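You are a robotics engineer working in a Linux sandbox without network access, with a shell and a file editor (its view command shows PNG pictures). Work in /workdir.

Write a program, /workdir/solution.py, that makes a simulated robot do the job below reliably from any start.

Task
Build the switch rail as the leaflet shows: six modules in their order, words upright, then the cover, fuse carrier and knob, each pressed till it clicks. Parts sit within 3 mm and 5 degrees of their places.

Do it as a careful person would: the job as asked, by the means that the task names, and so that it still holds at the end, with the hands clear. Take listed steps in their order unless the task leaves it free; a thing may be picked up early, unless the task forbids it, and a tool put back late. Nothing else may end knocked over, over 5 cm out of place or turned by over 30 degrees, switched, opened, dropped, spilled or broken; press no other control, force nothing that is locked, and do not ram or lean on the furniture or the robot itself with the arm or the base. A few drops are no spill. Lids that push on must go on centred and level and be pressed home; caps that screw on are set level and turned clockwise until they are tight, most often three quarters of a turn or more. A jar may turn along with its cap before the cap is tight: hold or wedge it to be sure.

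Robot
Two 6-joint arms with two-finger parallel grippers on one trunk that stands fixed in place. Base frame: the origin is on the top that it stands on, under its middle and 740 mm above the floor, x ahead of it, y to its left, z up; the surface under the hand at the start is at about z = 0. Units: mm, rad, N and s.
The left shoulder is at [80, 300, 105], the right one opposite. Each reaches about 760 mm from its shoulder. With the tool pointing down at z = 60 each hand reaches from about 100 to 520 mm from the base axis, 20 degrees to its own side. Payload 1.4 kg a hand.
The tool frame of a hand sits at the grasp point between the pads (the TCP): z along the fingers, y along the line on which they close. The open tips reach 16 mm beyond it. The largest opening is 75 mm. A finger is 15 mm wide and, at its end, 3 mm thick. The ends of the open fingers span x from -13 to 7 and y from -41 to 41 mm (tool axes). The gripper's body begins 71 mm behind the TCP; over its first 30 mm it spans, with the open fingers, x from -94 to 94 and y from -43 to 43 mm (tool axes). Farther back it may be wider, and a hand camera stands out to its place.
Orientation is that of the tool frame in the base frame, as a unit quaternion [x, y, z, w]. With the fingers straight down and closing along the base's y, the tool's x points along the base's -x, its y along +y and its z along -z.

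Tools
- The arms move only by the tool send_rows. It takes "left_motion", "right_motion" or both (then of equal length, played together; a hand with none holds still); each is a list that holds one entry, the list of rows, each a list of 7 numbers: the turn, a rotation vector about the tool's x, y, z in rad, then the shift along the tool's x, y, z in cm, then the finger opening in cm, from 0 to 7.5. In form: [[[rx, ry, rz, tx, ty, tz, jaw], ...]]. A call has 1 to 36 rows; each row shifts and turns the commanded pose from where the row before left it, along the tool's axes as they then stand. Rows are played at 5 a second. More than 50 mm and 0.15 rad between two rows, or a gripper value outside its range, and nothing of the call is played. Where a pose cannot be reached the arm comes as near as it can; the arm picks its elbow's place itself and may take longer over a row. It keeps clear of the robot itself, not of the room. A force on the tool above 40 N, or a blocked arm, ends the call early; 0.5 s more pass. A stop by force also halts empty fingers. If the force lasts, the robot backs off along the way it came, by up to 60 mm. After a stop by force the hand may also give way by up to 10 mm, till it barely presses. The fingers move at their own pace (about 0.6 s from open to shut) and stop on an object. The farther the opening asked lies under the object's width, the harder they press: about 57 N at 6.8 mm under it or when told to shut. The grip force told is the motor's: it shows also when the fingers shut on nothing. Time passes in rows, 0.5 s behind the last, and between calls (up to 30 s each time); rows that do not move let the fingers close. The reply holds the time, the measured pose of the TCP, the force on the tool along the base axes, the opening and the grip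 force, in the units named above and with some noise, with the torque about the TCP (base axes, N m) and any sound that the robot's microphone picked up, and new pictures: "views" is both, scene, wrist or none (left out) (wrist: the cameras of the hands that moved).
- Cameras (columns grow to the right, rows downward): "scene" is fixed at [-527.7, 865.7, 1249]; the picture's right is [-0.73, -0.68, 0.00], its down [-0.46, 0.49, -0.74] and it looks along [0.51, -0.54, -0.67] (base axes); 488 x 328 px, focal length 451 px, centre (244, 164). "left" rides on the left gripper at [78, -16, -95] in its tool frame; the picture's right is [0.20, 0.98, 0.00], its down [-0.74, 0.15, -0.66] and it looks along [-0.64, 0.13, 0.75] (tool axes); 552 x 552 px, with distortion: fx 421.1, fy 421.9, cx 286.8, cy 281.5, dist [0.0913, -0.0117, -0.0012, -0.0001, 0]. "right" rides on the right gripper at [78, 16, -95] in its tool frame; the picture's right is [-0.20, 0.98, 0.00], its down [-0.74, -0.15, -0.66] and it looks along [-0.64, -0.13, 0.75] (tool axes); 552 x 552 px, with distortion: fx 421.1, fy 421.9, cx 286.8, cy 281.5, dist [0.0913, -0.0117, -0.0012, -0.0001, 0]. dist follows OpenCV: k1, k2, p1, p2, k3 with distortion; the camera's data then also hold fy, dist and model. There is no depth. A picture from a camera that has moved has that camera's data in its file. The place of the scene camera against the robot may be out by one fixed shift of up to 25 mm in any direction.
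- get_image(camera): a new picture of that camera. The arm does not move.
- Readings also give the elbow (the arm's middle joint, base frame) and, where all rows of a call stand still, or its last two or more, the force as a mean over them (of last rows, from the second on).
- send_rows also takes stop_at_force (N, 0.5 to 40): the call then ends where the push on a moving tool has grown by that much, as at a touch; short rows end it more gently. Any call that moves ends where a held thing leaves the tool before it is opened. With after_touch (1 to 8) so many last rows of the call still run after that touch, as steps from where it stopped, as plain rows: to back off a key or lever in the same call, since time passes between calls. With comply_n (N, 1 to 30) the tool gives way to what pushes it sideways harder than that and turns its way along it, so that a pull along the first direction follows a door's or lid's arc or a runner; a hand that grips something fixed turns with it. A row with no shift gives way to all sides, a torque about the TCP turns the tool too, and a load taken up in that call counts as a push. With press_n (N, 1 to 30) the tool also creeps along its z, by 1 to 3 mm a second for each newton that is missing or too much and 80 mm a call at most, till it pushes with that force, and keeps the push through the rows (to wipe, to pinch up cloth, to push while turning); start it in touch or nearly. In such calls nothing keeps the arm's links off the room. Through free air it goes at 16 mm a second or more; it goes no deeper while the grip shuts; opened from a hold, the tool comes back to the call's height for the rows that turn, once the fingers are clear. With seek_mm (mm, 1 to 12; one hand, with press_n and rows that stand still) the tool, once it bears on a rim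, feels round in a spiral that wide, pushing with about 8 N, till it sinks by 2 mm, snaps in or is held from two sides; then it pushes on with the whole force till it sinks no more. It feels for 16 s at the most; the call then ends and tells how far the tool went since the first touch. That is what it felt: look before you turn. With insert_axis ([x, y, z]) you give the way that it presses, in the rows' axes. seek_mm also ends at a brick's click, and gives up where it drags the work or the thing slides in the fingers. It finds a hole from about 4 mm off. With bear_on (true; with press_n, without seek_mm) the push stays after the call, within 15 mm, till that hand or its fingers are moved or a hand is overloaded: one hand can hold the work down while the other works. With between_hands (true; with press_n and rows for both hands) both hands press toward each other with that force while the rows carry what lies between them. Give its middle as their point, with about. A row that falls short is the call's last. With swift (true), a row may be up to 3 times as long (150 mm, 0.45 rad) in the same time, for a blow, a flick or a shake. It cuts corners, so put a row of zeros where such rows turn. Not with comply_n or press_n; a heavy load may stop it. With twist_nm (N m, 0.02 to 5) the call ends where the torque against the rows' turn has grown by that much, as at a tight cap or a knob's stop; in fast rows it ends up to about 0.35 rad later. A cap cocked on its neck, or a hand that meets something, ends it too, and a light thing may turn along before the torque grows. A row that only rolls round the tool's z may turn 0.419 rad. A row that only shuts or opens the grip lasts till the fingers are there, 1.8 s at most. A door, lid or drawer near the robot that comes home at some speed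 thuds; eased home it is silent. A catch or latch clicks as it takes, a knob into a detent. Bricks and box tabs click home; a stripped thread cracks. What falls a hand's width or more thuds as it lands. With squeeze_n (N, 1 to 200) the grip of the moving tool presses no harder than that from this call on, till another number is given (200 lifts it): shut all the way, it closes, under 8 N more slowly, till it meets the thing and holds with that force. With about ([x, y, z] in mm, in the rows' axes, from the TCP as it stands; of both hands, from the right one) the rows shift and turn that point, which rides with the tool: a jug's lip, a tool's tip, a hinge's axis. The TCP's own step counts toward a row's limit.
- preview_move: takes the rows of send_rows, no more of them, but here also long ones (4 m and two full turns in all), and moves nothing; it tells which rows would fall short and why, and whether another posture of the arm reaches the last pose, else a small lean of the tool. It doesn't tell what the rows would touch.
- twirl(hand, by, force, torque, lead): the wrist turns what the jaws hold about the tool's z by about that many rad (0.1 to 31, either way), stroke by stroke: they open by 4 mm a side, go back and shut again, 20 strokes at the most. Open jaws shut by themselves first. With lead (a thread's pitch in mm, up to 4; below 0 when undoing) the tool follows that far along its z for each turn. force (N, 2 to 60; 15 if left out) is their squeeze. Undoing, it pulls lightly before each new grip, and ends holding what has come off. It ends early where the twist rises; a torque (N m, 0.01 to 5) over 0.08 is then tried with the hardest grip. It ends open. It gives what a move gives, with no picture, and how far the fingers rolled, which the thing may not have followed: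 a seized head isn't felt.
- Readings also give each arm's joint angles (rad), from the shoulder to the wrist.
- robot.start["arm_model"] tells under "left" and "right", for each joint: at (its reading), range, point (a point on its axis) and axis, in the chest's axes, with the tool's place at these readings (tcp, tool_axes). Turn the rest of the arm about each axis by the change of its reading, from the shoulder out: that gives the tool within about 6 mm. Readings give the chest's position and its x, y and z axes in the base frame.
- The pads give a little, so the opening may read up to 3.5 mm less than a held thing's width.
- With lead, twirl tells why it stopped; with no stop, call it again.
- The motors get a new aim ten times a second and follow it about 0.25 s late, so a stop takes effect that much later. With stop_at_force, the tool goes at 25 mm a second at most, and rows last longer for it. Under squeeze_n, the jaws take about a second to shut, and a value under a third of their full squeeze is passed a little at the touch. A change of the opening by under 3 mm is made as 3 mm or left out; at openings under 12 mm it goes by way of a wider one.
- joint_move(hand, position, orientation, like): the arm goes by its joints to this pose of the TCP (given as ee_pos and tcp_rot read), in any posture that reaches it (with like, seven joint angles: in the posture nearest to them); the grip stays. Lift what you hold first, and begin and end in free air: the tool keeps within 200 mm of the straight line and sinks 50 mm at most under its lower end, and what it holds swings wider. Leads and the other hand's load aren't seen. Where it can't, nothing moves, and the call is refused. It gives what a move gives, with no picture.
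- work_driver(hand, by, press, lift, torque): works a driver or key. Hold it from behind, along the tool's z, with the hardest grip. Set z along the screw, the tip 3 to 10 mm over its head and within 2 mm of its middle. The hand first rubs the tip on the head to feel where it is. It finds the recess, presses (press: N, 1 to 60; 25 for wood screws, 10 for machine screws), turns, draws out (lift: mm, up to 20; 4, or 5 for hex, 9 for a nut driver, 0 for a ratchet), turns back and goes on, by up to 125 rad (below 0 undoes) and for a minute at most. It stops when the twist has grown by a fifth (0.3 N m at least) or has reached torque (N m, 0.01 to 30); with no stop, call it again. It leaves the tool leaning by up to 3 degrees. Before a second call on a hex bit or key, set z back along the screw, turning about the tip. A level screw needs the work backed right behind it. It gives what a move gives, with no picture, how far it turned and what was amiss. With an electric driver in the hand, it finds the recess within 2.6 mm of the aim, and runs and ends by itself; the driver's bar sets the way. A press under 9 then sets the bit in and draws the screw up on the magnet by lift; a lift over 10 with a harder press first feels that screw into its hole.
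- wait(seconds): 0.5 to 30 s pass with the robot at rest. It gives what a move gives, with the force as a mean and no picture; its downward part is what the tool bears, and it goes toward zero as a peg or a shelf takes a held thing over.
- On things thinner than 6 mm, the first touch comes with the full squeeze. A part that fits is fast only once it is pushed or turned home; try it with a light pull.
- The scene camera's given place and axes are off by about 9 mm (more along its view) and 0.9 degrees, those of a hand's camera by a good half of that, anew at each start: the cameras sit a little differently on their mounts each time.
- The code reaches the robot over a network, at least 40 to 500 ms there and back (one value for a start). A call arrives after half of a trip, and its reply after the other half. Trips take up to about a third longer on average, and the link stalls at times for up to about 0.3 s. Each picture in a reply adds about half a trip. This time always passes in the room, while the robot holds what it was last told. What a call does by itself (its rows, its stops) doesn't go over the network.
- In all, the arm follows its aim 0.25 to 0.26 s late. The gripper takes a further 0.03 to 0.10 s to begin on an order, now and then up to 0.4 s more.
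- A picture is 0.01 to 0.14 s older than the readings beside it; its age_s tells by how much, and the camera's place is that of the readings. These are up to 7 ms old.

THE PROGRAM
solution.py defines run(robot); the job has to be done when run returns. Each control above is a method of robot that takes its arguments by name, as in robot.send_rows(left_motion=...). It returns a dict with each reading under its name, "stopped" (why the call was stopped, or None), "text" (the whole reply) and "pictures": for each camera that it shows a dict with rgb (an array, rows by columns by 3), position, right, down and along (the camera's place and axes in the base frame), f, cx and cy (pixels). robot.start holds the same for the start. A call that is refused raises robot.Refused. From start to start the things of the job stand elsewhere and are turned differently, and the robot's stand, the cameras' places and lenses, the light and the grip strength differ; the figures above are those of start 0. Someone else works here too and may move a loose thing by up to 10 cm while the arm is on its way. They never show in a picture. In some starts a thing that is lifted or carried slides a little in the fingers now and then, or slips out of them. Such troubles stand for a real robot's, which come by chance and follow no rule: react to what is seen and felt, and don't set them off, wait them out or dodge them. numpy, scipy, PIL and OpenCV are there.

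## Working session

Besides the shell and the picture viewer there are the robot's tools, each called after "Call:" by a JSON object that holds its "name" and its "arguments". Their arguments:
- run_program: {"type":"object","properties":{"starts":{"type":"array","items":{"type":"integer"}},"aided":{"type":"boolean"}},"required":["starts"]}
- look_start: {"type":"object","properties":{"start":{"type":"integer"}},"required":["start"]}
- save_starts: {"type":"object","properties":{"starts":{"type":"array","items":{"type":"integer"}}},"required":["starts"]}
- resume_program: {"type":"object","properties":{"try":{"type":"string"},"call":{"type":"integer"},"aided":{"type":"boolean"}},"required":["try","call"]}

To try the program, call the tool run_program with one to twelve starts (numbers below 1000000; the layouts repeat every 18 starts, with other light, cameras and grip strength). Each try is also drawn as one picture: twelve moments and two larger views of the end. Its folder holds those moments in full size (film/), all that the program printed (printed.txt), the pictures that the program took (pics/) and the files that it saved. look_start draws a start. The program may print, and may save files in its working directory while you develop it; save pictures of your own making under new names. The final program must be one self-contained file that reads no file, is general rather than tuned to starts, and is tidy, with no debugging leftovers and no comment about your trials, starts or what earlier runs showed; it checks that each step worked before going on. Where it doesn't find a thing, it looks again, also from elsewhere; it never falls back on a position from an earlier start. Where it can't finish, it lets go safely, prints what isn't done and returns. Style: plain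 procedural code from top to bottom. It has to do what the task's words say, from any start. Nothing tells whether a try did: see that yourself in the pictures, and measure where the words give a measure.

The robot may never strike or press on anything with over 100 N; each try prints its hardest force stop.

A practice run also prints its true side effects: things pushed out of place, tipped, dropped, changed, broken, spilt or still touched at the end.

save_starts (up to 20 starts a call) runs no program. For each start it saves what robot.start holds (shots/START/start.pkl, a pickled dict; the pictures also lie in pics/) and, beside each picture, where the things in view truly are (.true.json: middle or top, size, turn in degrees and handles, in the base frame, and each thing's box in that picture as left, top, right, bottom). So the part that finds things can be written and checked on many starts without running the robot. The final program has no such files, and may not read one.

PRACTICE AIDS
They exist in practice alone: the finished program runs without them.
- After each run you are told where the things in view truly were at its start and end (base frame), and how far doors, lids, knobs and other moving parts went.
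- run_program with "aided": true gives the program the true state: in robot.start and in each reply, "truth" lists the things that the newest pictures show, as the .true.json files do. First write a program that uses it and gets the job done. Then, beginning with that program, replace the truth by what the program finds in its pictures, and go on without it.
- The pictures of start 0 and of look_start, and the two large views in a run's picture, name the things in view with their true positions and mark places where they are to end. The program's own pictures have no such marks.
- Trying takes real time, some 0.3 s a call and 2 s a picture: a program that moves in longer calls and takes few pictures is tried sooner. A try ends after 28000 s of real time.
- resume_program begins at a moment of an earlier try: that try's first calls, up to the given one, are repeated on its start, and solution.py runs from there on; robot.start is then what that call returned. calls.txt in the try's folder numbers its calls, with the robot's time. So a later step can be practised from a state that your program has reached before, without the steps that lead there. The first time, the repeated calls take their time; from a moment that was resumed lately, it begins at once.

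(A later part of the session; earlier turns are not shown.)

```bash
cd /workdir/dev; cat src/6_handling.py src/7_fitting.py src/9_run.py
```

```text
# ---------------------------------------------------------------- picking and putting down

HELD_FAST = np.array([0.15, 0.1, 0.15, 0.001, 0.001, 0.002])
SLIPPED = np.array([5, 0.3, 5, 0.01, 0.2, 0.02])


def read_word(job, view, pose):
    """Tells which end of the rocker bears the word: 1 if the pose has it right, -1 if reversed, 0 if unclear."""
    M = inv(camera_of(job, view)) @ pose @ shift(z=38.4)
    eye = inv(M)[:3, 3]
    xs, ys = np.meshgrid(np.arange(-7.5, 7.6, 0.25), np.arange(-11, 11.1, 0.25))
    pixels = project(view["K"], apply(M, np.dstack([xs, ys, 0 * xs])))
    if eye[2] / size(eye) ** 2 < 0.5 / 230 or sample(view["free"].astype(np.float32), pixels).min() < 0.9:
        return 0
    face = sample(view["tones"], pixels)[..., 0]
    ink = abs(face - cv2.GaussianBlur(face, (0, 0), 5))
    below, above = (ink[(abs(xs) > 3) & (abs(xs) < 6.5) & (abs(ys - y) < 3)].mean() for y in (-6, 6))
    if not below > 3 * above: print("    word %.2f %.2f" % (below, above), "slant %.2f" % (eye[2] / size(eye)))  #DBG
    return int(below > 1.8 * above) - int(above > 1.8 * below)


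def track(job, view, name, old, span=20):
    """The part's pose as this picture shows it, if it is still near its old one."""
    pose, sure, shown = find_near(job, view, name, old, span)
    trace(job, view, name, pose, "track", sure=sure, shown=shown, moved=offset(old, pose, MIDDLES[name]))  #DBG
    if shown <= 0.3:
        job["sure"].discard(name)
        raise Setback("the %s is hidden from this side" % name)
    if sure <= 0.35:
        forget(job, name, old[:3, 3])
        raise Lost("the %s is not where it was" % name)
    if size(offset(old, pose)[3:]) > 0.35 and not (name == KNOB and pose[2, 2] > 0.9):
        raise Lost("the %s lies differently" % name)
    if recognise(job, view, name) != name:
        raise Lost("that is not the %s" % name)
    way = read_word(job, view, pose) if name in ROCKERS else 0
    if way:
        job["read"].add(name)
    if way < 0:
        job["loose"][name] = job["loose"][name] @ FLIP
        raise Lost("the %s lies the other way round" % name)
    return pose


def fit_load(job, view, start, slack, spans=(12, 8, 5, 3, 2)):
    arm = job["arms"][view["hand"]]
    name = arm["load"]["name"]
    return fit_edges([(view, arm["mount"], SHAPES[name], view["free"], ())], start, MIDDLES[name], slack, spans,
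                     3 if name == COVER else 1.2)


def see_load(job, view):
    """Finds how the part lies in the fingers, allowing for a turn only if the picture asks for it."""
    arm = job["arms"][view["hand"]]
    load = arm["load"]
    fits = [fit_load(job, view, load["pose"], slack) for slack in (HELD_FAST, SLIPPED)]
    if max(edges for _, edges in fits) < 0.65:
        down = -true_tool(arm, view["q"])[2, :3]
        starts = [nudge(load["pose"], np.r_[down * drop, 0, angle * DEG, 0], np.array([0, 0, 10]))
                  for drop in (0, 4, 8) for angle in (-16, -8, 0, 8, 16)]
        fits += [fit_load(job, view, start, SLIPPED) for start in starts]
    pose, edges = max(fits, key=lambda fit: fit[1] + 0.08 * (fit is fits[0]))
    paints = paint_agreement(view, arm["mount"], SHAPES[load["name"]], pose, view["free"])[1]
    trace(job, view, load["name"], true_tool(arm, view["q"]) @ pose, "load", edges=edges, e0=fits[0][1], e1=fits[1][1], paints=paints, moved=offset(load["pose"], pose, MIDDLES[load["name"]]), w=view["opening"])  #DBG
    if edges * np.sqrt(paints) < 0.35 or abs(view["opening"] - load["width"]) > 3:
        raise Setback("the %s does not lie in the fingers as it should" % load["name"])
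    load["pose"], load["edges"] = pose, edges


def load_steady(job, view):
    """Whether the part still lies in the fingers as last seen, whatever is behind it."""
    load = job["arms"][view["hand"]]["load"]
    pose, edges = fit_load(job, view, load["pose"], HELD_FAST / 4, (3, 2))
    trace(job, view, load["name"], true_tool(job["arms"][view["hand"]], view["q"]) @ pose, "steady", edges=edges, moved=offset(load["pose"], pose, MIDDLES[load["name"]]), w=view["opening"])  #DBG
    return edges > 0.55 * load["edges"] and size(offset(load["pose"], pose, MIDDLES[load["name"]])[:3]) < 0.9


def settle(job, hand, goal, tolerance=1.0):
    """Glides to the goal and makes up for the joints' friction."""
    for _ in range(4):
        if not glide(job, hand, goal, stop_at_force=15):
            raise Setback("the %s hand met something" % hand)
        miss = offset(tool_now(job, hand), goal)
        if size(miss[:3]) < tolerance and size(miss[3:]) < 0.015:
            return
    print("    UNSETTLED", miss * [1, 1, 1, 57, 57, 57], angles_now(job, hand), reach(job["arms"][hand], goal), job["reply"][hand + "_wrist_force"])  #DBG
    if size(miss[:3]) > 3:
        raise Setback("the %s hand does not get there" % hand)


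def pick(job, hand, name, grasp):
    """Steers the open fingers round the part by sight, shuts them and lifts it a little."""
    arm = job["arms"][hand]
    park(job, OTHER[hand])
    arm["jaw"] = grasp["opening"]
    pose = job["loose"][name]
    travel(job, hand, hover_over(pose @ grasp["pose"]))
    for _ in range(3):
        view = look(job, hand)
        pose = track(job, view, name, pose)
        goal = pose @ grasp["pose"]
        miss = offset(tool_now(job, hand), hover_over(goal))
        if size(miss[:3]) < 3.5 and size(miss[3:]) < 0.04:
            break
        glide(job, hand, hover_over(goal))
    take_stock(job, view, name)
    if name not in job["loose"] or clearance(goal, hand_balls(grasp["opening"]), part_blocks(job, name)) < -6:
        raise Setback("something is in the way of taking the %s" % name)
    settle(job, hand, goal, 1.5)
    view = look(job, hand)
    if refine(job, view, name, pose)[2] > 0.4:
        pose = track(job, view, name, pose, 5)
    if size(offset(tool_now(job, hand), pose @ grasp["pose"])[:3]) > 1.3:
        settle(job, hand, pose @ grasp["pose"], 1.2)
    if grasp["final"] and name in ROCKERS and name not in job["read"]:
        raise Setback("the word on the %s cannot be read" % name)
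    if grasp["final"] and name in MODULES:
        arm["jaw"] = grasp["width"] + 7
        send(job, hand, still(job, hand, 5), press_n=3)
    held = inv(tool_now(job, hand)) @ pose
    width = set_jaw(job, hand, 0)
    print("    closed", width, offset(inv(grasp["pose"]), held) * [1, 1, 1, 57, 57, 57])  #DBG
    if not -4 < width - grasp["width"] < 2:
        set_jaw(job, hand, grasp["opening"])
        raise Setback("the fingers did not close properly on the %s" % name)
    squared = offset(held, inv(grasp["pose"]), -held[:3, :3].T @ held[:3, 3]) * [0, 1, 0, 1, 0, 1]
    arm["load"] = dict(name=name, pose=nudge(held, squared, np.zeros(3)), width=width, grasp=grasp)
    del job["loose"][name]
    job["t0"] = job["reply"]["t"]  #DBG
    if not glide(job, hand, hover_over(tool_now(job, hand))) or abs(width_now(job, hand) - width) > 3:
        raise Setback("the %s did not come along" % name)


def let_go(job, hand, pose):
    """Opens the fingers from the part, which stays at the pose, and draws them back."""
    arm = job["arms"][hand]
    set_jaw(job, hand, arm["load"]["grasp"]["width"] + 14)
    job["loose"][arm["load"]["name"]], arm["load"] = pose, None
    glide(job, hand, hover_over(tool_now(job, hand)))


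def lower(job, hand, target):
    """Lowers the held part until it touches the mat at the target pose, and lets go."""
    load = job["arms"][hand]["load"]
    goal = target @ inv(load["pose"])
    for _ in range(2):
        if not glide(job, hand, shift(z=8) @ goal, stop_at_force=12):
            break
    else:
        glide(job, hand, shift(z=-9) @ goal, stop_at_force=6)
    pose = tool_now(job, hand) @ load["pose"]
    print("    put", offset(target, pose) * [1, 1, 1, 57, 57, 57], job["reply"][hand + "_wrist_force"])  #DBG
    if not job["reply"]["stopped"] and (pose - target)[2, 3] > 3:
        raise Setback("the %s hand does not get down to the mat" % hand)
    let_go(job, hand, at_rest(load["name"], shift(*(pose - target)[:2, 3]) @ target))


def put_down(job, hand, target):
    """Carries the held part to a pose on the mat, sets it down and looks at it."""
    load = job["arms"][hand]["load"]
    travel(job, hand, hover_over(target @ inv(load["pose"])))
    view = look(job, hand)
    see_load(job, view)
    take_stock(job, view)
    if gaps(apply(target, edge_samples(SHAPES[load["name"]], 15)[0]), part_blocks(job)).min() < 6:
        raise Setback("the place for the %s is not free" % load["name"])
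    lower(job, hand, target)
    track(job, look(job, hand), load["name"], job["loose"][load["name"]])


def back_off(job, hand):
    """After a setback: notes whether the hand has lost its part, and lifts the hand clear."""
    arm = job["arms"][hand]
    if send(job, hand, still(job, hand, 3))["stopped"]:
        send(job, hand, still(job, hand, 3))
    if arm["load"] is not None and width_now(job, hand) < min(arm["load"]["width"] - 2, 4):
        print("    SLIP", arm["load"]["name"], "at", tool_now(job, hand)[:3, 3], "after %.1f s" % (job["reply"]["t"] - job.get("t0", 0)))  #DBG
        forget(job, arm["load"]["name"], tool_now(job, hand)[:3, 3])
        job["failures"][arm["load"]["name"]][:] = 0
        arm["load"] = None
    if tool_now(job, hand)[2, 3] < 110:
        glide(job, hand, hover_over(tool_now(job, hand)), stop_at_force=30)


def empty_hands(job):
    """Sets down on a free spot whatever a hand still holds."""
    for hand, arm in job["arms"].items():
        if arm["load"] is not None:
            target = spare_place(job, hand)
            travel(job, hand, shift(z=10) @ hover_over(target @ inv(arm["load"]["pose"])))
            lower(job, hand, target)
# ---------------------------------------------------------------- pressing parts home

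# How far each part sinks from the mouth of its seat; the opening and height at which the tips press on it.
DEPTHS = {**dict.fromkeys(MODULES, 22), COVER: 9, CARRIER: 8, KNOB: 12}
SHOULDERS = {**dict.fromkeys(MODULES, (37, 24)), COVER: (44, 8), CARRIER: (12, 19), KNOB: (12, 18)}


def see_seat(job, view, name, part, rail):
    """The rail's pose as a close picture shows it round the part, which is at the pose `part`."""
    camera = camera_of(job, view)
    free = view["free"] & ~silhouette(view, SHAPES[name], inv(camera) @ part, 7)
    mouth = SEATS[name][:3, 3] + [0, 0, DEPTHS[name]]
    pose, agreement = fit_edges([(view, camera, rail_pieces(job), free, ())], rail, mouth,
                                np.r_[4, 4, 4, [0.02] * 3], (16, 12, 8, 5, 3, 2), 2)
    trace(job, view, "rail", pose, "rail", ag=agreement, moved=offset(job["rail"], pose, mouth), part=offset(SEATS[name], inv(pose) @ part))  #DBG
    if agreement < 0.5:
        raise Setback("the seat of the %s does not show clearly" % name)
    return pose


def feel_in(job, hand, name, seat):
    """Lowers the part lightly, aiming anew after each miss, until it sinks into the seat (a pose as seen)."""
    held, depth = job["arms"][hand]["load"]["pose"], DEPTHS[name]
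    places = np.dstack(np.meshgrid(*[np.arange(-3, 3.1, 0.25)] * 2))
    belief = np.exp(-np.linalg.norm(places, axis=2) / 0.6)
    where = lambda: (inv(seat) @ tool_now(job, hand) @ held)[:3, 3]
    for _ in range(6):
        aim = places.reshape(-1, 2)[cv2.GaussianBlur(belief, (0, 0), 2).argmax()]
        for height in (4.5, 3, 1.5):
            glide(job, hand, seat @ shift(*aim, depth + height) @ inv(held))
        send(job, hand, still(job, hand, 6), press_n=5)
        print("    probe", aim, where(), job["reply"].get(hand + "_mean force"))  #DBG
        if where()[2] < (depth + 0.3 if name == CARRIER else 0.85 * depth - 0.5):
            send(job, hand, still(job, hand, 8), press_n=12 if name == CARRIER else 8)
            print("    slid", where())  #DBG
            if where()[2] < 0.6 * depth:
                return True
        belief *= 1 - 0.85 * np.exp(-np.square(places - where()[:2]).sum(2) / 0.8)
    glide(job, hand, seat @ shift(z=38) @ inv(held))
    return False


def enter(job, hand, name):
    """Steers the held part into the mouth of its seat; returns the rail's pose as seen, and the seat in it."""
    arm, rail = job["arms"][hand], job["rail"]
    load, seats = arm["load"], seats_of(name)
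    seats = seats[across(seats @ inv(load["pose"]))]
    q, margin = reach(arm, shift(z=38) @ rail @ seats @ inv(load["pose"]))
    seat = seats[(np.minimum(margin, 0.4) + np.minimum(room_gauge(job, hand)(q).min(1), 10) / 100).argmax()]
    above = lambda height, aside=0: rail @ shift(0, aside, height) @ seat @ inv(load["pose"])
    for _ in range(5):
        sides = np.array([above(38, aside) for aside in (-75, 75)])
        q, margin = reach(arm, sides)
        ease = np.minimum(margin, 0.2) * 5 + np.minimum(room_gauge(job, hand)(q).min(1), 12) / 10
        travel(job, hand, sides[(ease - np.abs(q - angles_now(job, hand)).max(1) / 2).argmax()])
        see_load(job, look(job, hand))
        for height in (38, 20 if name == COVER else DEPTHS[name] + 5):
            if not glide(job, hand, above(height), 25):
                raise Setback("the %s hand was stopped on its way to the seat" % hand)
            view = look(job, hand)
            if not load_steady(job, view):
                glide(job, hand, above(38))
                break
            if height == 38 or name != COVER:
                rail = see_seat(job, view, name, tool_now(job, hand) @ load["pose"], rail)
        else:
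            if feel_in(job, hand, name, rail @ seat):
                return rail, seat
    raise Setback("the %s does not go into its seat" % name)


def press(job, hand, clicks):
    """Presses down, harder and harder, until there have been more than so many clicks."""
    for force in (20, 30):
        if job["clicks"] <= clicks:
            send(job, hand, still(job, hand, 10), press_n=force)
            print("    pressed", force, tool_now(job, hand)[:3, 3], job["reply"][hand + "_wrist_force"])  #DBG
    if job["clicks"] <= clicks:
        send(job, hand, [[0, 0, 0, 0, 0, 0.12, job["arms"][hand]["jaw"] / 10]] * 20)
        print("    pushed", tool_now(job, hand)[:3, 3], job["reply"][hand + "_wrist_force"])  #DBG


def see_in_seat(job, hand, name, rail, seat):
    """How high a part that was let go stands above its seat, or None if it does not show in it."""
    view = look(job, hand)
    try:
        rail = see_seat(job, view, name, rail @ seat, rail)
    except Setback:
        return None
    sight = (view, camera_of(job, view), SHAPES[name], view["free"], moved(rail_pieces(job), rail))
    fits = [fit_edges([sight], rail @ shift(z=z) @ seat, MIDDLES[name], np.r_[0.05, 0.05, 4, [0.002] * 3],
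                      (8, 5, 3, 2), 1.5) for z in np.arange(0, DEPTHS[name] + 3, 3)]
    pose, edges = max(fits, key=lambda fit: fit[1] + 0.05 * (fit is fits[0]))
    trace(job, view, name, pose, "seat", edges=edges, off=offset(seat, inv(rail) @ pose))  #DBG
    return (inv(rail) @ pose - seat)[2, 3] if edges > 0.35 else None


def press_on_top(job, hand, name, seat, grip, clicks):
    """Presses with the fingertips, turned as in the grip, on a part in its seat; returns how high it stays."""
    opening, height = SHOULDERS[name]
    goal = seat @ frame(grip[:3, :3], (0, 0, height + TIP))
    set_jaw(job, hand, opening)
    settle(job, hand, shift(z=DEPTHS[name] + 2) @ goal)
    send(job, hand, still(job, hand, 12), press_n=5)
    press(job, hand, clicks)
    height = (tool_now(job, hand) - goal)[2, 3]
    glide(job, hand, hover_over(goal))
    return height


def insert(job, hand, name):
    """Puts the held part in its seat and presses it till it has clicked and sits home."""
    load, clicks = job["arms"][hand]["load"], job["clicks"]
    rail, seat = enter(job, hand, name)
    if name in MODULES:
        set_jaw(job, hand, SHOULDERS[name][0])
    press(job, hand, clicks)
    height = (inv(rail) @ tool_now(job, hand) @ load["pose"] - seat)[2, 3]
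    print("    down", offset(seat, inv(rail) @ tool_now(job, hand) @ load["pose"]) * [1, 1, 1, 57, 57, 57])  #DBG
    if job["clicks"] <= clicks and name not in MODULES:
        raise Setback("the %s does not click" % name)
    let_go(job, hand, job["rail"] @ shift(z=max(0, height + 3)) @ seat)
    seen = see_in_seat(job, hand, name, rail, seat)
    for _ in range(3):
        if job["clicks"] <= clicks and seen is not None:
            height = press_on_top(job, hand, name, rail @ seat, load["grasp"]["pose"], clicks)
            seen = see_in_seat(job, hand, name, rail, seat)
    clicked, felt_home, seen_home = job["clicks"] > clicks, height < 2, seen is not None and seen < 1.5
    if clicked + felt_home + seen_home < 2:
        raise Setback("the %s has not gone home" % name)
    del job["loose"][name]
    job["seated"].append(name)
# ---------------------------------------------------------------- the job

def new_job(robot):
    """What is known to begin with; until the leaflet is found, it may stand anywhere ahead of the hands."""
    job = dict(robot=robot, reply=robot.start, arms={hand: read_arm(robot.start, hand) for hand in HANDS},
               rail=None, sightings=[], doubt=None, loose={}, seated=[], clicks=0, read=set(),
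               sure=set(), wanted=None,
               failures={name: np.zeros(2 * len(GRASPS[name])) for name in PARTS},
               floor=70, dice=np.random.default_rng(0))
    front = 30 + max(tool_now(job, hand)[0, 3] for hand in HANDS)
    job["furniture"] = [("leaflet", frame(spin(2, -90 * DEG), (front, y, 0))) for y in (-420, 0, 420)]
    return job


def fit_part(job, name):
    """Finds a part, regrasps it as needed and seats it, starting afresh after each setback."""
    for _ in range(30):
        grasp = None
        try:
            empty_hands(job)
            locate(job, [name])
            hand, grasp, target = plan(job, name)
            print("PLAN", name, hand, grasp["width"], grasp["opening"], "tilt %.0f" % (np.arccos(-(job["loose"][name] @ grasp["pose"])[2, 2]) / DEG), job["loose"][name][:2, 3], "->", "seat" if target is None else (target[:2, 3], target[2, 2].round()), "c%.1f" % job["dbg1"])  #DBG
            pick(job, hand, name, grasp)
            if target is None:
                insert(job, hand, name)
                return
            put_down(job, hand, target)
            job["failures"][name][:] = 0
        except Unseen:
            raise
        except Setback as why:
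            print("Trying again: %s." % why)
            on_setback(job, why)  #DBG
            if grasp is not None:
                blame(job, name, grasp, 0.4 if isinstance(why, Lost) else 2.5)
            for hand in HANDS:
                back_off(job, hand)
    raise Setback("the %s could not be fitted" % name)


def withdraw(job):
    """Leaves both hands empty and away from the rail."""
    for _ in range(4):
        try:
            empty_hands(job)
            for hand in HANDS:
                park(job, hand)
            return
        except Setback:
            for hand in HANDS:
                back_off(job, hand)


def run(robot):
    job = new_job(robot)
    try:
        survey(job)
        checkpoint(job, "survey")  #DBG
        for name in PARTS:
            fit_part(job, name)
            checkpoint(job, "c%d" % PARTS.index(name))  #DBG
    except (Setback, robot.Refused) as why:
        print("Giving up: %s." % why)
    withdraw(job)
    left = [name for name in PARTS if name not in job["seated"]]
    print("Not fitted: %s." % ", ".join(left) if left else "All nine parts are fitted.")
```

```bash
cd /workdir/dev; cat src/4_survey.py
```

```text
# ---------------------------------------------------------------- calibration

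LOOSE = np.array([20, 20, 20, 0.15, 0.15, 0.15])
ON_MAT = np.array([30, 30, 0.6, 0.008, 0.008, 1])
NEAR_MAT = np.array([30, 30, 4, 0.012, 0.012, 1])
ERROR_SPREAD = np.r_[np.array([0.8, 1, 1.2, 2.5, 2, 3.5]) * DEG, 0.8, 0.8, 1.2, [0.3 * DEG] * 3, [15] * 3]
UNKNOWNS = {"left": slice(0, 15), "right": slice(15, 30)}
SIGHT_SPREAD = np.r_[0.8, 0.8, 0.8, 0.25 * DEG, 0.25 * DEG, 0.2 * DEG]


def calibrate_camera(job, hand):
    """Finds where the camera really sits from the fingers' outlines at three openings."""
    arm = job["arms"][hand]
    for _ in range(3):
        sights = []
        for opening in (75, 45, 15):
            set_jaw(job, hand, opening)
            view = look(job, hand)
            rack = silhouette(view, [box(122, 160, -100, -52, BLACK, x=-39)], inv(arm["given_mount"]))
            sights.append((view, np.eye(4), fingers(view["opening"])[:3] + fingers(view["opening"])[4:7],
                           view["inside"] & ~rack, ()))
        fits = [fit_edges(sights, shift(z=depth) @ inv(arm["given_mount"]), np.array([78, 0, -95]),
                          np.array([6, 6, 8, 0.006, 0.006, 0.006]), (30, 20, 14, 8, 5, 3, 2), 1.5)
                for depth in (0, -8, 8)]
        pose, agreement = max(fits, key=lambda fit: fit[1])
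        if agreement > 0.5:
            arm["mount"] = inv(pose)
            arm["view"] = look(job, hand)
            return
        glide(job, hand, shift(x=-70) @ tool_now(job, hand))
    raise Setback("the %s camera does not show the fingers clearly" % hand)


def error_effects(arm, q, point):
    """How each of the arm's errors shifts and turns a thing seen at the point."""
    tool, joints, axes = chain(arm, q + arm["errors"][:6])
    R, point, none = tool[:3, :3], point - arm["errors"][12:], np.zeros((3, 3))
    return np.block([[np.cross(axes, point - joints).T, R, np.cross(R.T, point - tool[:3, 3]).T, np.eye(3)],
                     [axes.T, none, R, none]])


def calibrate_arms(job):
    """Fits both arms' errors and the rail's place to all sightings of the rail.

    Whatever its errors, an arm's tool is only a few mm off in the HOME posture.
    """
    arms, top = job["arms"], np.array([0, 0, RAIL_TOP])
    stiffness = np.diag(1 / np.r_[ERROR_SPREAD, ERROR_SPREAD, 1e3, 1e3, 10] ** 2)
    for hand, arm in arms.items():
        J = error_effects(arm, HOME, true_tool(arm, HOME)[:3, 3])[:3] / 3
        stiffness[UNKNOWNS[hand], UNKNOWNS[hand]] += J.T @ J
    for round_ in range(5):
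        H, g = stiffness, -stiffness @ np.r_[arms["left"]["errors"], arms["right"]["errors"], 0, 0, 0]
        for sighting in job["sightings"]:
            hand = sighting["hand"]
            miss = offset(camera_of(job, sighting) @ sighting["rail"], job["rail"], top) / SIGHT_SPREAD
            J = np.zeros((6, 33))
            J[:, UNKNOWNS[hand]] = error_effects(arms[hand], sighting["q"], apply(job["rail"], top))
            J[[0, 1, 5], [30, 31, 32]] = -1
            J /= SIGHT_SPREAD[:, None]
            weight = 1 / (1 + (miss @ miss) / 20) if round_ else 1
            H, g = H + weight * J.T @ J, g + weight * J.T @ miss
        step = np.linalg.solve(H, g)
        for hand, arm in arms.items():
            arm["errors"] = arm["errors"] + step[UNKNOWNS[hand]]
        job["rail"] = nudge(job["rail"], np.r_[step[30:32], 0, 0, 0, step[32]], job["rail"][:3, 3])
    job["doubt"] = np.linalg.inv(H)


def rail_pieces(job):
    return SHAPES["rail"] + [piece for name in job["seated"] for piece in moved(SHAPES[name], SEATS[name])]


def see_rail(job, view, free=None):
    """The rail's pose as this picture shows it, or None."""
    camera, pieces, top = camera_of(job, view), rail_pieces(job), np.array([0, 0, RAIL_TOP])
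    free = view["free"] if free is None else free
    if sum(sighting["hand"] == view["hand"] for sighting in job["sightings"]) >= 4:
        starts, slack, spans = [job["rail"]], np.r_[2, 2, 2, [0.01] * 3], (10, 6, 4, 3, 2)
    else:
        turned = job["rail"] @ frame(spin(2, np.arange(-9, 10, 3) * DEG))
        starts = [pose for _, pose in match(view, camera, pieces, turned, free, 45, 3)[:3]]
        slack, spans = LOOSE, (16, 12, 8, 6, 4, 3, 2)
    fits = [fit_edges([(view, camera, pieces, free, ())], pose, top, slack, spans, 4) for pose in starts]
    pose, agreement = max(fits, key=lambda fit: fit[1], default=(None, 0))
    return pose if agreement > 0.62 else None


def note_rail(job, view):
    """Adds a picture that shows much of the rail to the calibration."""
    camera = camera_of(job, view)
    if paint_agreement(view, camera, SHAPES["rail"][:9], job["rail"], view["free"])[0] < 0.55:
        return False
    pose = see_rail(job, view)
    if pose is not None:
        job["sightings"].append(dict(hand=view["hand"], q=view["q"], rail=inv(camera) @ pose))
        calibrate_arms(job)
    return pose is not None


def viewpoints(job, hand, target, distances):
    """Safe poses from which the camera sees the target: poses, motor angles and view directions."""
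    arm = job["arms"][hand]
    yaw, tilt, roll, distance = (a.ravel() for a in np.meshgrid(
        np.arange(0, 360, 15) * DEG, np.arange(-42, 29, 10) * DEG, np.array([-20, 0, 20]) * DEG, distances))
    R = spin(2, yaw) @ DOWN @ spin(1, -tilt) @ spin(0, roll)
    beams = R @ (arm["mount"][:3, :3] @ [0, -0.25, 0.97])
    G = frame(R, target - beams * distance[:, None] - R @ arm["mount"][:3, 3])
    q, margin = reach(arm, G)
    G, q, beams = G[margin > 0.08], q[margin > 0.08], beams[margin > 0.08]
    safe = room_gauge(job, hand, PARKED)(q).min(1) > 15
    return G[safe], q[safe], beams[safe]


def study_rail(job, hand):
    """Looks at the rail from the postures that tell most about this arm's errors."""
    arm = job["arms"][hand]
    park(job, OTHER[hand])
    tried, views = [], []
    for _ in range(12):
        top = apply(job["rail"], [0, 0, RAIL_TOP])
        G, q, beams = viewpoints(job, hand, top, (210, 260, 310, 360))
        doubt = job["doubt"][UNKNOWNS[hand], UNKNOWNS[hand]]
        effects = [error_effects(arm, angles, top) / SIGHT_SPREAD[:, None] for angles in q]
        worth = np.array([np.linalg.slogdet(np.eye(6) + J @ doubt @ J.T)[1] for J in effects])
        worth -= 4 * abs(G[:, :3, 0] @ job["rail"][:3, 0]) ** 4 + 20 * np.maximum(0, beams[:, 2] + 0.7)
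        for angles in tried:
            worth -= 5 * (np.abs(q - angles).max(1) < 0.35)
        tried.append(q[worth.argmax()])
        try:
            travel(job, hand, G[worth.argmax()])
        except Setback:
            continue
        view = look(job, hand)
        views += [view] * note_rail(job, view)
        if len(views) == 4:
            break
    if sum(sighting["hand"] == hand for sighting in job["sightings"]) < 3:
        raise Setback("the %s camera does not get a clear view of the rail" % hand)
    return views


# ---------------------------------------------------------------- finding things

GRID = (27, 63)
CELLS = np.c_[np.indices(GRID).reshape(2, -1).T * 20 + [40, -620], np.full(np.prod(GRID), 12.0)]


def unexplained(job, view, but=None):
    """The free pixels that belong to nothing known, apart from the part `but`."""
    M, known = inv(camera_of(job, view)), []
    for arm in job["arms"].values():
        x, y, _ = arm["points"][0]
        known += [box(84, 208, 0, 12, BLACK, x=x, y=y), box(110, 90, 0, 170, BLACK, x=x + 10, y=y)]
    known += [drum(104, 104, 0, 300, BLACK, sides=10)]
    if job["rail"] is not None:
        known += moved(rail_pieces(job), job["rail"])
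    for name, pose in [*job["furniture"], *job["loose"].items()]:
        known += moved(SHAPES[name], pose) if name != but else []
    arm = job["arms"][view["hand"]]
    if arm["load"] is not None:
        known += moved(SHAPES[arm["load"]["name"]], true_tool(arm, view["q"]) @ arm["load"]["pose"])
    return view["free"] & ~silhouette(view, known, M, 4)


def find_large(job, views, name, yaws, area=lambda x, y: True):
    """The pose on the mat at which a large flat thing best fits all pictures, and how well it does."""
    grain = 3.0
    xs, ys = np.meshgrid(np.arange(-60, 800, grain), np.arange(-800, 800, grain))
    sights = [(view, inv(camera_of(job, view)), unexplained(job, view, name)) for view in views]
    half = int(np.linalg.norm(corners_of(SHAPES[name])[:, :2], axis=1).max() / grain) + 6
    cells = grain * np.dstack([*np.meshgrid(*[np.arange(-half, half + 1)] * 2), np.full((2 * half + 1,) * 2, 400 / grain)])
    depth, paints, _ = cast(SHAPES[name], cells.reshape(-1, 3), np.tile([0, 0, -1.0], (cells[..., 0].size, 1)))
    heights, paints = (400 - depth).reshape(cells.shape[:2]), paints.reshape(cells.shape[:2])
    low = (paints != MAT) & (heights < 65)
    rim = (cv2.dilate(low.astype(np.uint8), disc(4)) > 0) & (paints == MAT)
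    levels = np.where(low, np.round(np.maximum(heights, 0) / 10) * 10, 0)
    layers = []
    for level, paint in set(zip(levels[low | rim], paints[low | rim])):
        total, count = 0, 0.01
        for view, M, free in sights:
            seen = apply(M, np.dstack([xs, ys, np.full(xs.shape, level)]))
            pixels = project(view["K"], np.dstack([seen[..., :2], np.maximum(seen[..., 2], 1)]))
            shown = sample(free.astype(np.float32), pixels)
            total = total + shown * (1 + sample(view["scores"][paint].astype(np.float32), pixels / 2) / 2)
            count = count + shown
        layers.append(((total / count).astype(np.float32), ((low | rim) & (levels == level) & (paints == paint))))
    best = (-np.inf, None)
    for yaw in yaws:
        rotation, fit = cv2.getRotationMatrix2D((half, half), -yaw / DEG, 1), np.zeros(xs.shape, np.float32)
        for scores, stencil in layers:
            stencil = cv2.warpAffine(stencil.astype(np.float32), rotation, stencil.shape)
            fit += cv2.filter2D(scores, -1, stencil, borderType=cv2.BORDER_CONSTANT)
        fit = np.where(area(xs, ys), fit / (low | rim).sum(), -np.inf)
        i = np.unravel_index(fit.argmax(), fit.shape)
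        if fit[i] > best[0]:
            best = (fit[i], frame(spin(2, yaw), (xs[i], ys[i], 0)))
    return best[1], best[0]


def find_furniture(job, views):
    """Finds the leaflet and the cartons: each outline is to cover its own paint and no mat."""
    job["furniture"], (x, y) = [], job["rail"][:2, 3]
    sights = [(view, inv(camera_of(job, view)), unexplained(job, view)[::2, ::2]) for view in views]
    for name, area in (("leaflet", lambda xs, ys: xs > x), ("carton", lambda xs, ys: ys > y + 250),
                       ("carton", lambda xs, ys: ys < y - 250)):
        paint = SHAPES[name][0]["paints"][0]
        gains = [free * ((view["scores"][paint] > -1) - 2 * (view["scores"][MAT] > -0.2)) for view, _, free in sights]
        first = find_large(job, views, name, np.arange(-105, -74, 5) * DEG, area)[0]
        placed = lambda u: first @ frame(spin(2, u[2] / 200), (u[0], u[1], 0))
        loss = lambda u: -sum(gain[silhouette(view, SHAPES[name], M @ placed(u))[::2, ::2]].sum()
                              for gain, (view, M, _) in zip(gains, sights))
        fit = minimize(loss, np.zeros(3), method="Nelder-Mead",
                       options=dict(initial_simplex=25 * np.eye(4, 3), xatol=1, fatol=50))
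        print("    %s fit %d" % (name, -fit.fun), fit.x, fit.nfev)  #DBG
        if fit.fun < -1500:
            job["furniture"].append((name, placed(fit.x)))


def lying_poses(name, x, y):
    """The part's poses on the mat at a place, without those that look like another."""
    rests = {KNOB: [0, 2], CARRIER: [0, 1, 3, 5, 7], COVER: [0]}.get(name, [0, 1, 3, 5])
    poses = []
    for rest in RESTS[name][rests]:
        level = abs(rest[2, 2]) > 0.99
        yaws = [0] if level and name == KNOB else np.arange(0, 180 if level else 360, 12)
        poses += [frame(spin(2, yaw * DEG), (x, y, 0)) @ rest for yaw in yaws]
    return np.array(poses)


def refine(job, view, name, pose, slack=ON_MAT):
    """Fits a part's edges; returns its pose, how sure that is (0 to 1) and the share of it that shows."""
    camera = camera_of(job, view)
    screens = moved(rail_pieces(job), job["rail"])
    screens += [piece for other, M in job["loose"].items() if other != name for piece in moved(SHAPES[other], M)]
    far = size(apply(pose, MIDDLES[name]) - camera[:3, 3])
    spans = [max(2, round(span * 200 / far)) for span in (7, 5, 3, 2, 1.5)]
    if name == KNOB and abs(pose[2, 2]) > 0.9:
        slack = np.r_[slack[:5], 0.001]
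    pose, edges = fit_edges([(view, camera, SHAPES[name], view["free"], screens)], pose, MIDDLES[name],
                            slack, spans, 4 if name == COVER else 1.5)
    shown, paints = paint_agreement(view, camera, SHAPES[name], pose, view["free"], screens)
    return pose, edges * np.sqrt(paints), min(1, shown * (2.5 if name == COVER else 1))


def identify(job, view, names, place, free, span):
    """The part among the names that best explains the picture near a place: name, pose, sureness, share shown."""
    camera, found = camera_of(job, view), []
    for name in names:
        rests = []
        for gain, pose in match(view, camera, SHAPES[name], lying_poses(name, *place[:2]), free, span, 2):
            rests.append(tuple(pose[2, :3].round(1)))
            found += [(gain, name, pose)] * (rests.count(rests[-1]) <= 2)
    found.sort(key=lambda item: -item[0])
    results = [(gain, name, *refine(job, view, name, pose))
               for gain, name, pose in found[:10] if gain > max(150, 0.75 * found[0][0])]
    return max(results, key=lambda result: result[0] * result[3] ** 2, default=(0, None, None, 0, 0))[1:]


def missing(job):
    held = [arm["load"]["name"] for arm in job["arms"].values() if arm["load"] is not None]
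    return [name for name in PARTS if name not in (*job["loose"], *job["seated"], *held)]


def cells_round(place, spread):
    return np.exp(-np.square(CELLS - place)[:, :2].sum(1) / spread ** 2)


def in_reach(job):
    """How likely each cell of the mat is to hold a part: near the rail and within the arms' reach."""
    stretch = np.min([np.linalg.norm(CELLS - arm["points"][0], axis=1) for arm in job["arms"].values()], axis=0)
    middle = 0 if job["rail"] is None else job["rail"][1, 3]
    near = np.clip((560 - stretch) / 80, 0, 1) * np.clip((560 - abs(CELLS[:, 1] - middle)) / 150, 0.05, 1)
    return near * (gaps(CELLS, trunk_blocks(job)) > 0)


def forget(job, name, place):
    """Takes a part for missing; it is to be looked for round the place first, then everywhere."""
    job["loose"].pop(name, None)
    job["read"].discard(name)
    job["sure"].discard(name)
    job["wanted"] = np.maximum(job["wanted"], 0.1 * in_reach(job)) + 30 * cells_round(place, 90)


def recognise(job, view, name):
    """Checks a module's top against those of the others; swaps the names if another fits far better."""
    if name not in MODULES:
        return name
    M = inv(camera_of(job, view)) @ job["loose"][name]
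    outline = project(view["K"], apply(M, box(24, 32, 24, 46, MAT)["corners"]))
    pixels = np.dstack(np.meshgrid(*np.linspace(outline.min(0), outline.max(0), 40).T))
    area = np.ptp(outline, axis=0).prod() * (M[2, 3] / view["K"][0, 0] / 40) ** 2
    scores = np.array([sample(score.astype(np.float32), pixels / 2).ravel() for score in view["scores"]])
    scores[MAT], scores[[WHITE, GREY, METAL]] = np.maximum(scores[MAT], -2), scores[[WHITE, GREY, METAL]].max(0)
    scores *= area * sample(unexplained(job, view, name).astype(np.float32), pixels).ravel()
    beams, fits = rays(view["K"], pixels).reshape(-1, 3) @ M[:3, :3], {}
    for other in set(MODULES) & {*job["loose"], *missing(job)}:
        fits[other] = scores[cast(SHAPES[other], inv(M)[:3, 3], beams)[1], np.arange(len(beams))].sum()
    best = max(fits, key=lambda other: fits[other] + 150 * (other == name))
    if best != name:
        print("    SWAP", name, best, {k[:4]: int(v) for k, v in fits.items()})  #DBG
        poses = {best: job["loose"].pop(name), name: job["loose"].pop(best, None)}
        job["loose"].update({key: pose for key, pose in poses.items() if pose is not None})
        job["read"] -= {name, best}
        job["sure"] -= {name, best}
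    return best


def find_near(job, view, name, old, span):
    """Fits a part within span mm of an old pose; returns as refine does, and notes a sure fit."""
    camera, middle, free = camera_of(job, view), MIDDLES[name], unexplained(job, view, name)
    turned = np.array([nudge(old, np.r_[0, 0, 0, 0, 0, angle * DEG], apply(old, middle)) for angle in (-5, 0, 5)])
    starts = [old] + [pose for _, pose in match(view, camera, SHAPES[name], turned, free, span, 1.5, 3)[:1]]
    pose, sure, shown = max((refine(job, view, name, start, NEAR_MAT) for start in starts), key=lambda fit: fit[1])
    if sure < 0.8:
        beam = apply(starts[-1], middle) - camera[:3, 3]
        fits = [refine(job, view, name, frame(p=share * beam) @ starts[-1], NEAR_MAT) for share in (-0.06, 0.06)]
        pose, sure, shown = max([(pose, sure, shown), *fits], key=lambda fit: fit[1] + 0.08 * (fit[0] is pose))
    if name != COVER and sure < (0.85 if name == CARRIER else 0.6):
        other = identify(job, view, [name], apply(old, middle), free, span)[1:]
        if other[1] > max(sure + 0.1, 0.55) and other[2] > 0.6:
            pose, sure, shown = other
            job["read"].discard(name)
    if sure > 0.35 and shown > 0.3:
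        job["loose"][name] = at_rest(name, pose)
    return pose, sure, shown


def take_stock(job, view, but=None):
    """Brings the places of the parts that a near picture shows up to date, and looks for missing ones."""
    camera = camera_of(job, view)
    for name in PARTS:
        if name == but or name not in job["loose"] or size(job["loose"][name][:3, 3] - camera[:3, 3]) > 330:
            continue
        shown = paint_agreement(view, camera, SHAPES[name], job["loose"][name], unexplained(job, view, name))[0]
        if shown > (0.6 if name == COVER else 0.8):
            old = job["loose"][name]  #DBG
            pose, sure, shown = find_near(job, view, name, job["loose"][name], 20)
            if sure < 0.6 or name not in job["sure"] or size(offset(old, pose, MIDDLES[name])[:2]) > 5: trace(job, view, name, pose, "stock", sure=sure, shown=shown, moved=offset(old, pose, MIDDLES[name]))  #DBG
            if sure < (0.3 if name in job["sure"] else 0.45):
                forget(job, name, job["loose"][name][:3, 3])
            elif sure > 0.55:
                job["sure"].add(recognise(job, view, name))
    if missing(job):
        spot_parts(job, view)


def spot_parts(job, view):
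    """Explains the patches in a picture that are not mat by small parts; notes those that are clear."""
    camera, K = camera_of(job, view), view["K"]
    free = unexplained(job, view)
    rows, columns = np.indices(free.shape)
    beams = rays(K, np.dstack([columns, rows])) @ camera[:3, :3].T
    depth = (15 - camera[2, 3]) / np.minimum(beams[..., 2], -0.01)
    places = camera[:3, 3] + beams * depth[..., None]
    near = (depth < 480) & (places[..., 0] > 20) & (places[..., 0] < 620) & (abs(places[..., 1]) < 640)
    odd = cv2.resize(view["scores"][MAT].astype(np.float32), free.shape[::-1]) < -2.5
    odd &= near
    job["wanted"] *= 1 - 0.85 * coverage(view, camera[None], free)[0]
    for _ in range(12):
        wanted = [name for name in missing(job) if name != COVER]
        patches = cv2.GaussianBlur((odd & free).astype(np.float32), (0, 0), 7 * K[0, 0] / camera[2, 3])
        seed = np.unravel_index(patches.argmax(), patches.shape)
        if patches[seed] < 0.4 or not wanted:
            return
        around = np.linalg.norm(places - places[seed], axis=2) < 40
        tints = {name: (view["scores"][paint][(around & free)[::2, ::2]] > -0.5).sum() for name, paint in ROCKERS.items()}
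        names = [max(tints, key=tints.get), FUSE, DIMMER, CARRIER, KNOB]
        name, pose, sure, shown = identify(job, view, names, places[seed], free, 20)
        label = name if name in wanted or name not in MODULES else wanted[0] if wanted[0] in MODULES else None
        if name is not None and sure > .4: trace(job, view, name, pose, "spot", sure=sure, shown=shown, at=pose[:3, 3], label=label)  #DBG
        if label in wanted and sure > 0.5 and gaps(apply(pose, MIDDLES[name]), all_blocks(job)) > 3:
            if sure > 0.55 and shown > 0.85:
                job["loose"][label] = at_rest(label, pose)
                recognise(job, view, label)
            else:
                job["wanted"] += 20 * sure ** 4 * cells_round(pose[:3, 3], 30)
        if name is not None and sure > 0.4:
            free &= ~silhouette(view, SHAPES[name], inv(camera) @ pose, 4)
        odd &= np.linalg.norm(places - places[seed], axis=2) > (12 if sure > 0.4 else 25)


def spot_cover(job, views):
    pose, fit = find_large(job, views, COVER, np.arange(0, 180, 3) * DEG)
    print("    cover fit %.2f" % fit, pose[:2, 3])  #DBG
    if fit > 0.3:
        job["loose"][COVER] = pose


def coverage(view, cameras, free):
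    """How well (0 to 1) the camera shows each cell of the mat from each of some poses."""
    seen = apply(inv(cameras), CELLS).astype(np.float32)
    distance = np.linalg.norm(seen, axis=2)
    pixels = project(view["K"], np.maximum(seen, [-np.inf, -np.inf, 1]))
    shown = sample(cv2.erode(free.astype(np.float32), disc(15), borderValue=0), pixels)
    return shown * np.clip((460 - distance) / 120, 0, 1) * np.clip(cameras[:, 2, 3:] / distance * 5 - 2.5, 0, 1)


def explore(job, wanted, hands=HANDS):
    """A picture (or None) from where it shows most of the wanted cells; these then count for less."""
    crowd = cv2.GaussianBlur(wanted.reshape(GRID), (0, 0), 3, borderType=cv2.BORDER_CONSTANT)
    target, options = CELLS[crowd.argmax()], []
    for hand in hands:
        arm = job["arms"][hand]
        G, q, _ = viewpoints(job, hand, target, (230, 300))
        if len(G):
            shown = coverage(arm["view"], G @ arm["mount"], arm["view"]["free"])
            worth = shown @ wanted / (1 + 0.06 * np.abs(q - angles_now(job, hand)).sum(1))
            worth *= job["dice"].uniform(0.9, 1, len(G))
            options.append((worth.max(), hand, G[worth.argmax()], shown[worth.argmax()]))
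    wanted[np.linalg.norm(CELLS - target, axis=1) < 60] *= 0.7
    if not options:
        return None
    _, hand, goal, shown = max(options, key=lambda option: option[0])
    wanted *= 1 - 0.5 * shown
    try:
        park(job, OTHER[hand])
        job["arms"][hand]["jaw"] = 15
        travel(job, hand, goal)
    except Setback as why:
        print("    EXPLORE", why)  #DBG
        return None
    wanted *= 1 - 0.6 * shown
    return look(job, hand)


def locate(job, names):
    """Looks round until these parts have been found, and then seen again close by."""
    recent, looks = [], dict.fromkeys(names, 0)
    for _ in range(30 + 2 * len(names)):
        doubtful = [name for name in names if name in job["loose"] and name not in job["sure"]]
        if doubtful:
            name = doubtful[0]
            looks[name] += 1
            if looks[name] % 4 == 0:
                forget(job, name, job["loose"][name][:3, 3])
                continue
            view = explore(job, sum(cells_round(job["loose"][other][:3, 3], 25) * (1 if other == name else 0.3)
                                    for other in doubtful))
        elif set(names) & set(missing(job)):
            job["wanted"] *= gaps(CELLS, fixed_blocks(job)) > 0
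            view = explore(job, job["wanted"])
        else:
            return
        if view is not None:
            recent = [*recent[-2:], view]
            take_stock(job, view)
            if COVER in missing(job):
                spot_cover(job, recent)
    raise Unseen("not in sight: %s" % ", ".join(name for name in names if name not in job["sure"]))


def find_rail(job):
    """Looks over the mat with both hands and calibrates them on the rail; returns the pictures."""
    views = []
    for hand in HANDS:
        wanted = in_reach(job) * (CELLS[:, 1] * job["arms"][hand]["points"][0, 1] >= 0)
        views += filter(None, (explore(job, wanted, [hand]) for _ in range(6)))
    job["rail"], fit = find_large(job, views, "rail", np.arange(-130, -49, 4) * DEG,
                                  lambda x, y: (abs(x - 290) < 170) & (abs(y) < 300))
    print("    rail fit %.2f" % fit, job["rail"][:2, 3])  #DBG
    calibrate_arms(job)
    for view in views:
        note_rail(job, view)
    for hand in HANDS[::-1]:
        views += study_rail(job, hand)
    return views


def survey(job):
    """Calibrates cameras and arms, and finds the rail, the things to keep clear of and the parts."""
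    for hand in HANDS:
        calibrate_camera(job, hand)
    try:
        views = find_rail(job)
    except Setback:
        job["rail"], job["sightings"] = None, []
        views = find_rail(job)
    job["wanted"] = in_reach(job)
    unseen = job["wanted"] * np.prod([1 - 0.85 * coverage(view, camera_of(job, view)[None], view["free"])[0]
                                      for view in views], axis=0)
    for hand in HANDS:
        wanted = unseen * (CELLS[:, 1] * job["arms"][hand]["points"][0, 1] >= 0)
        views += filter(None, (explore(job, wanted, [hand]) for _ in range(3)))
    keep_views(job, views)  #DBG
    find_furniture(job, views)
    job["floor"] = 35
    spot_cover(job, views)
    for view in views:
        spot_parts(job, view)
    locate(job, PARTS)
```

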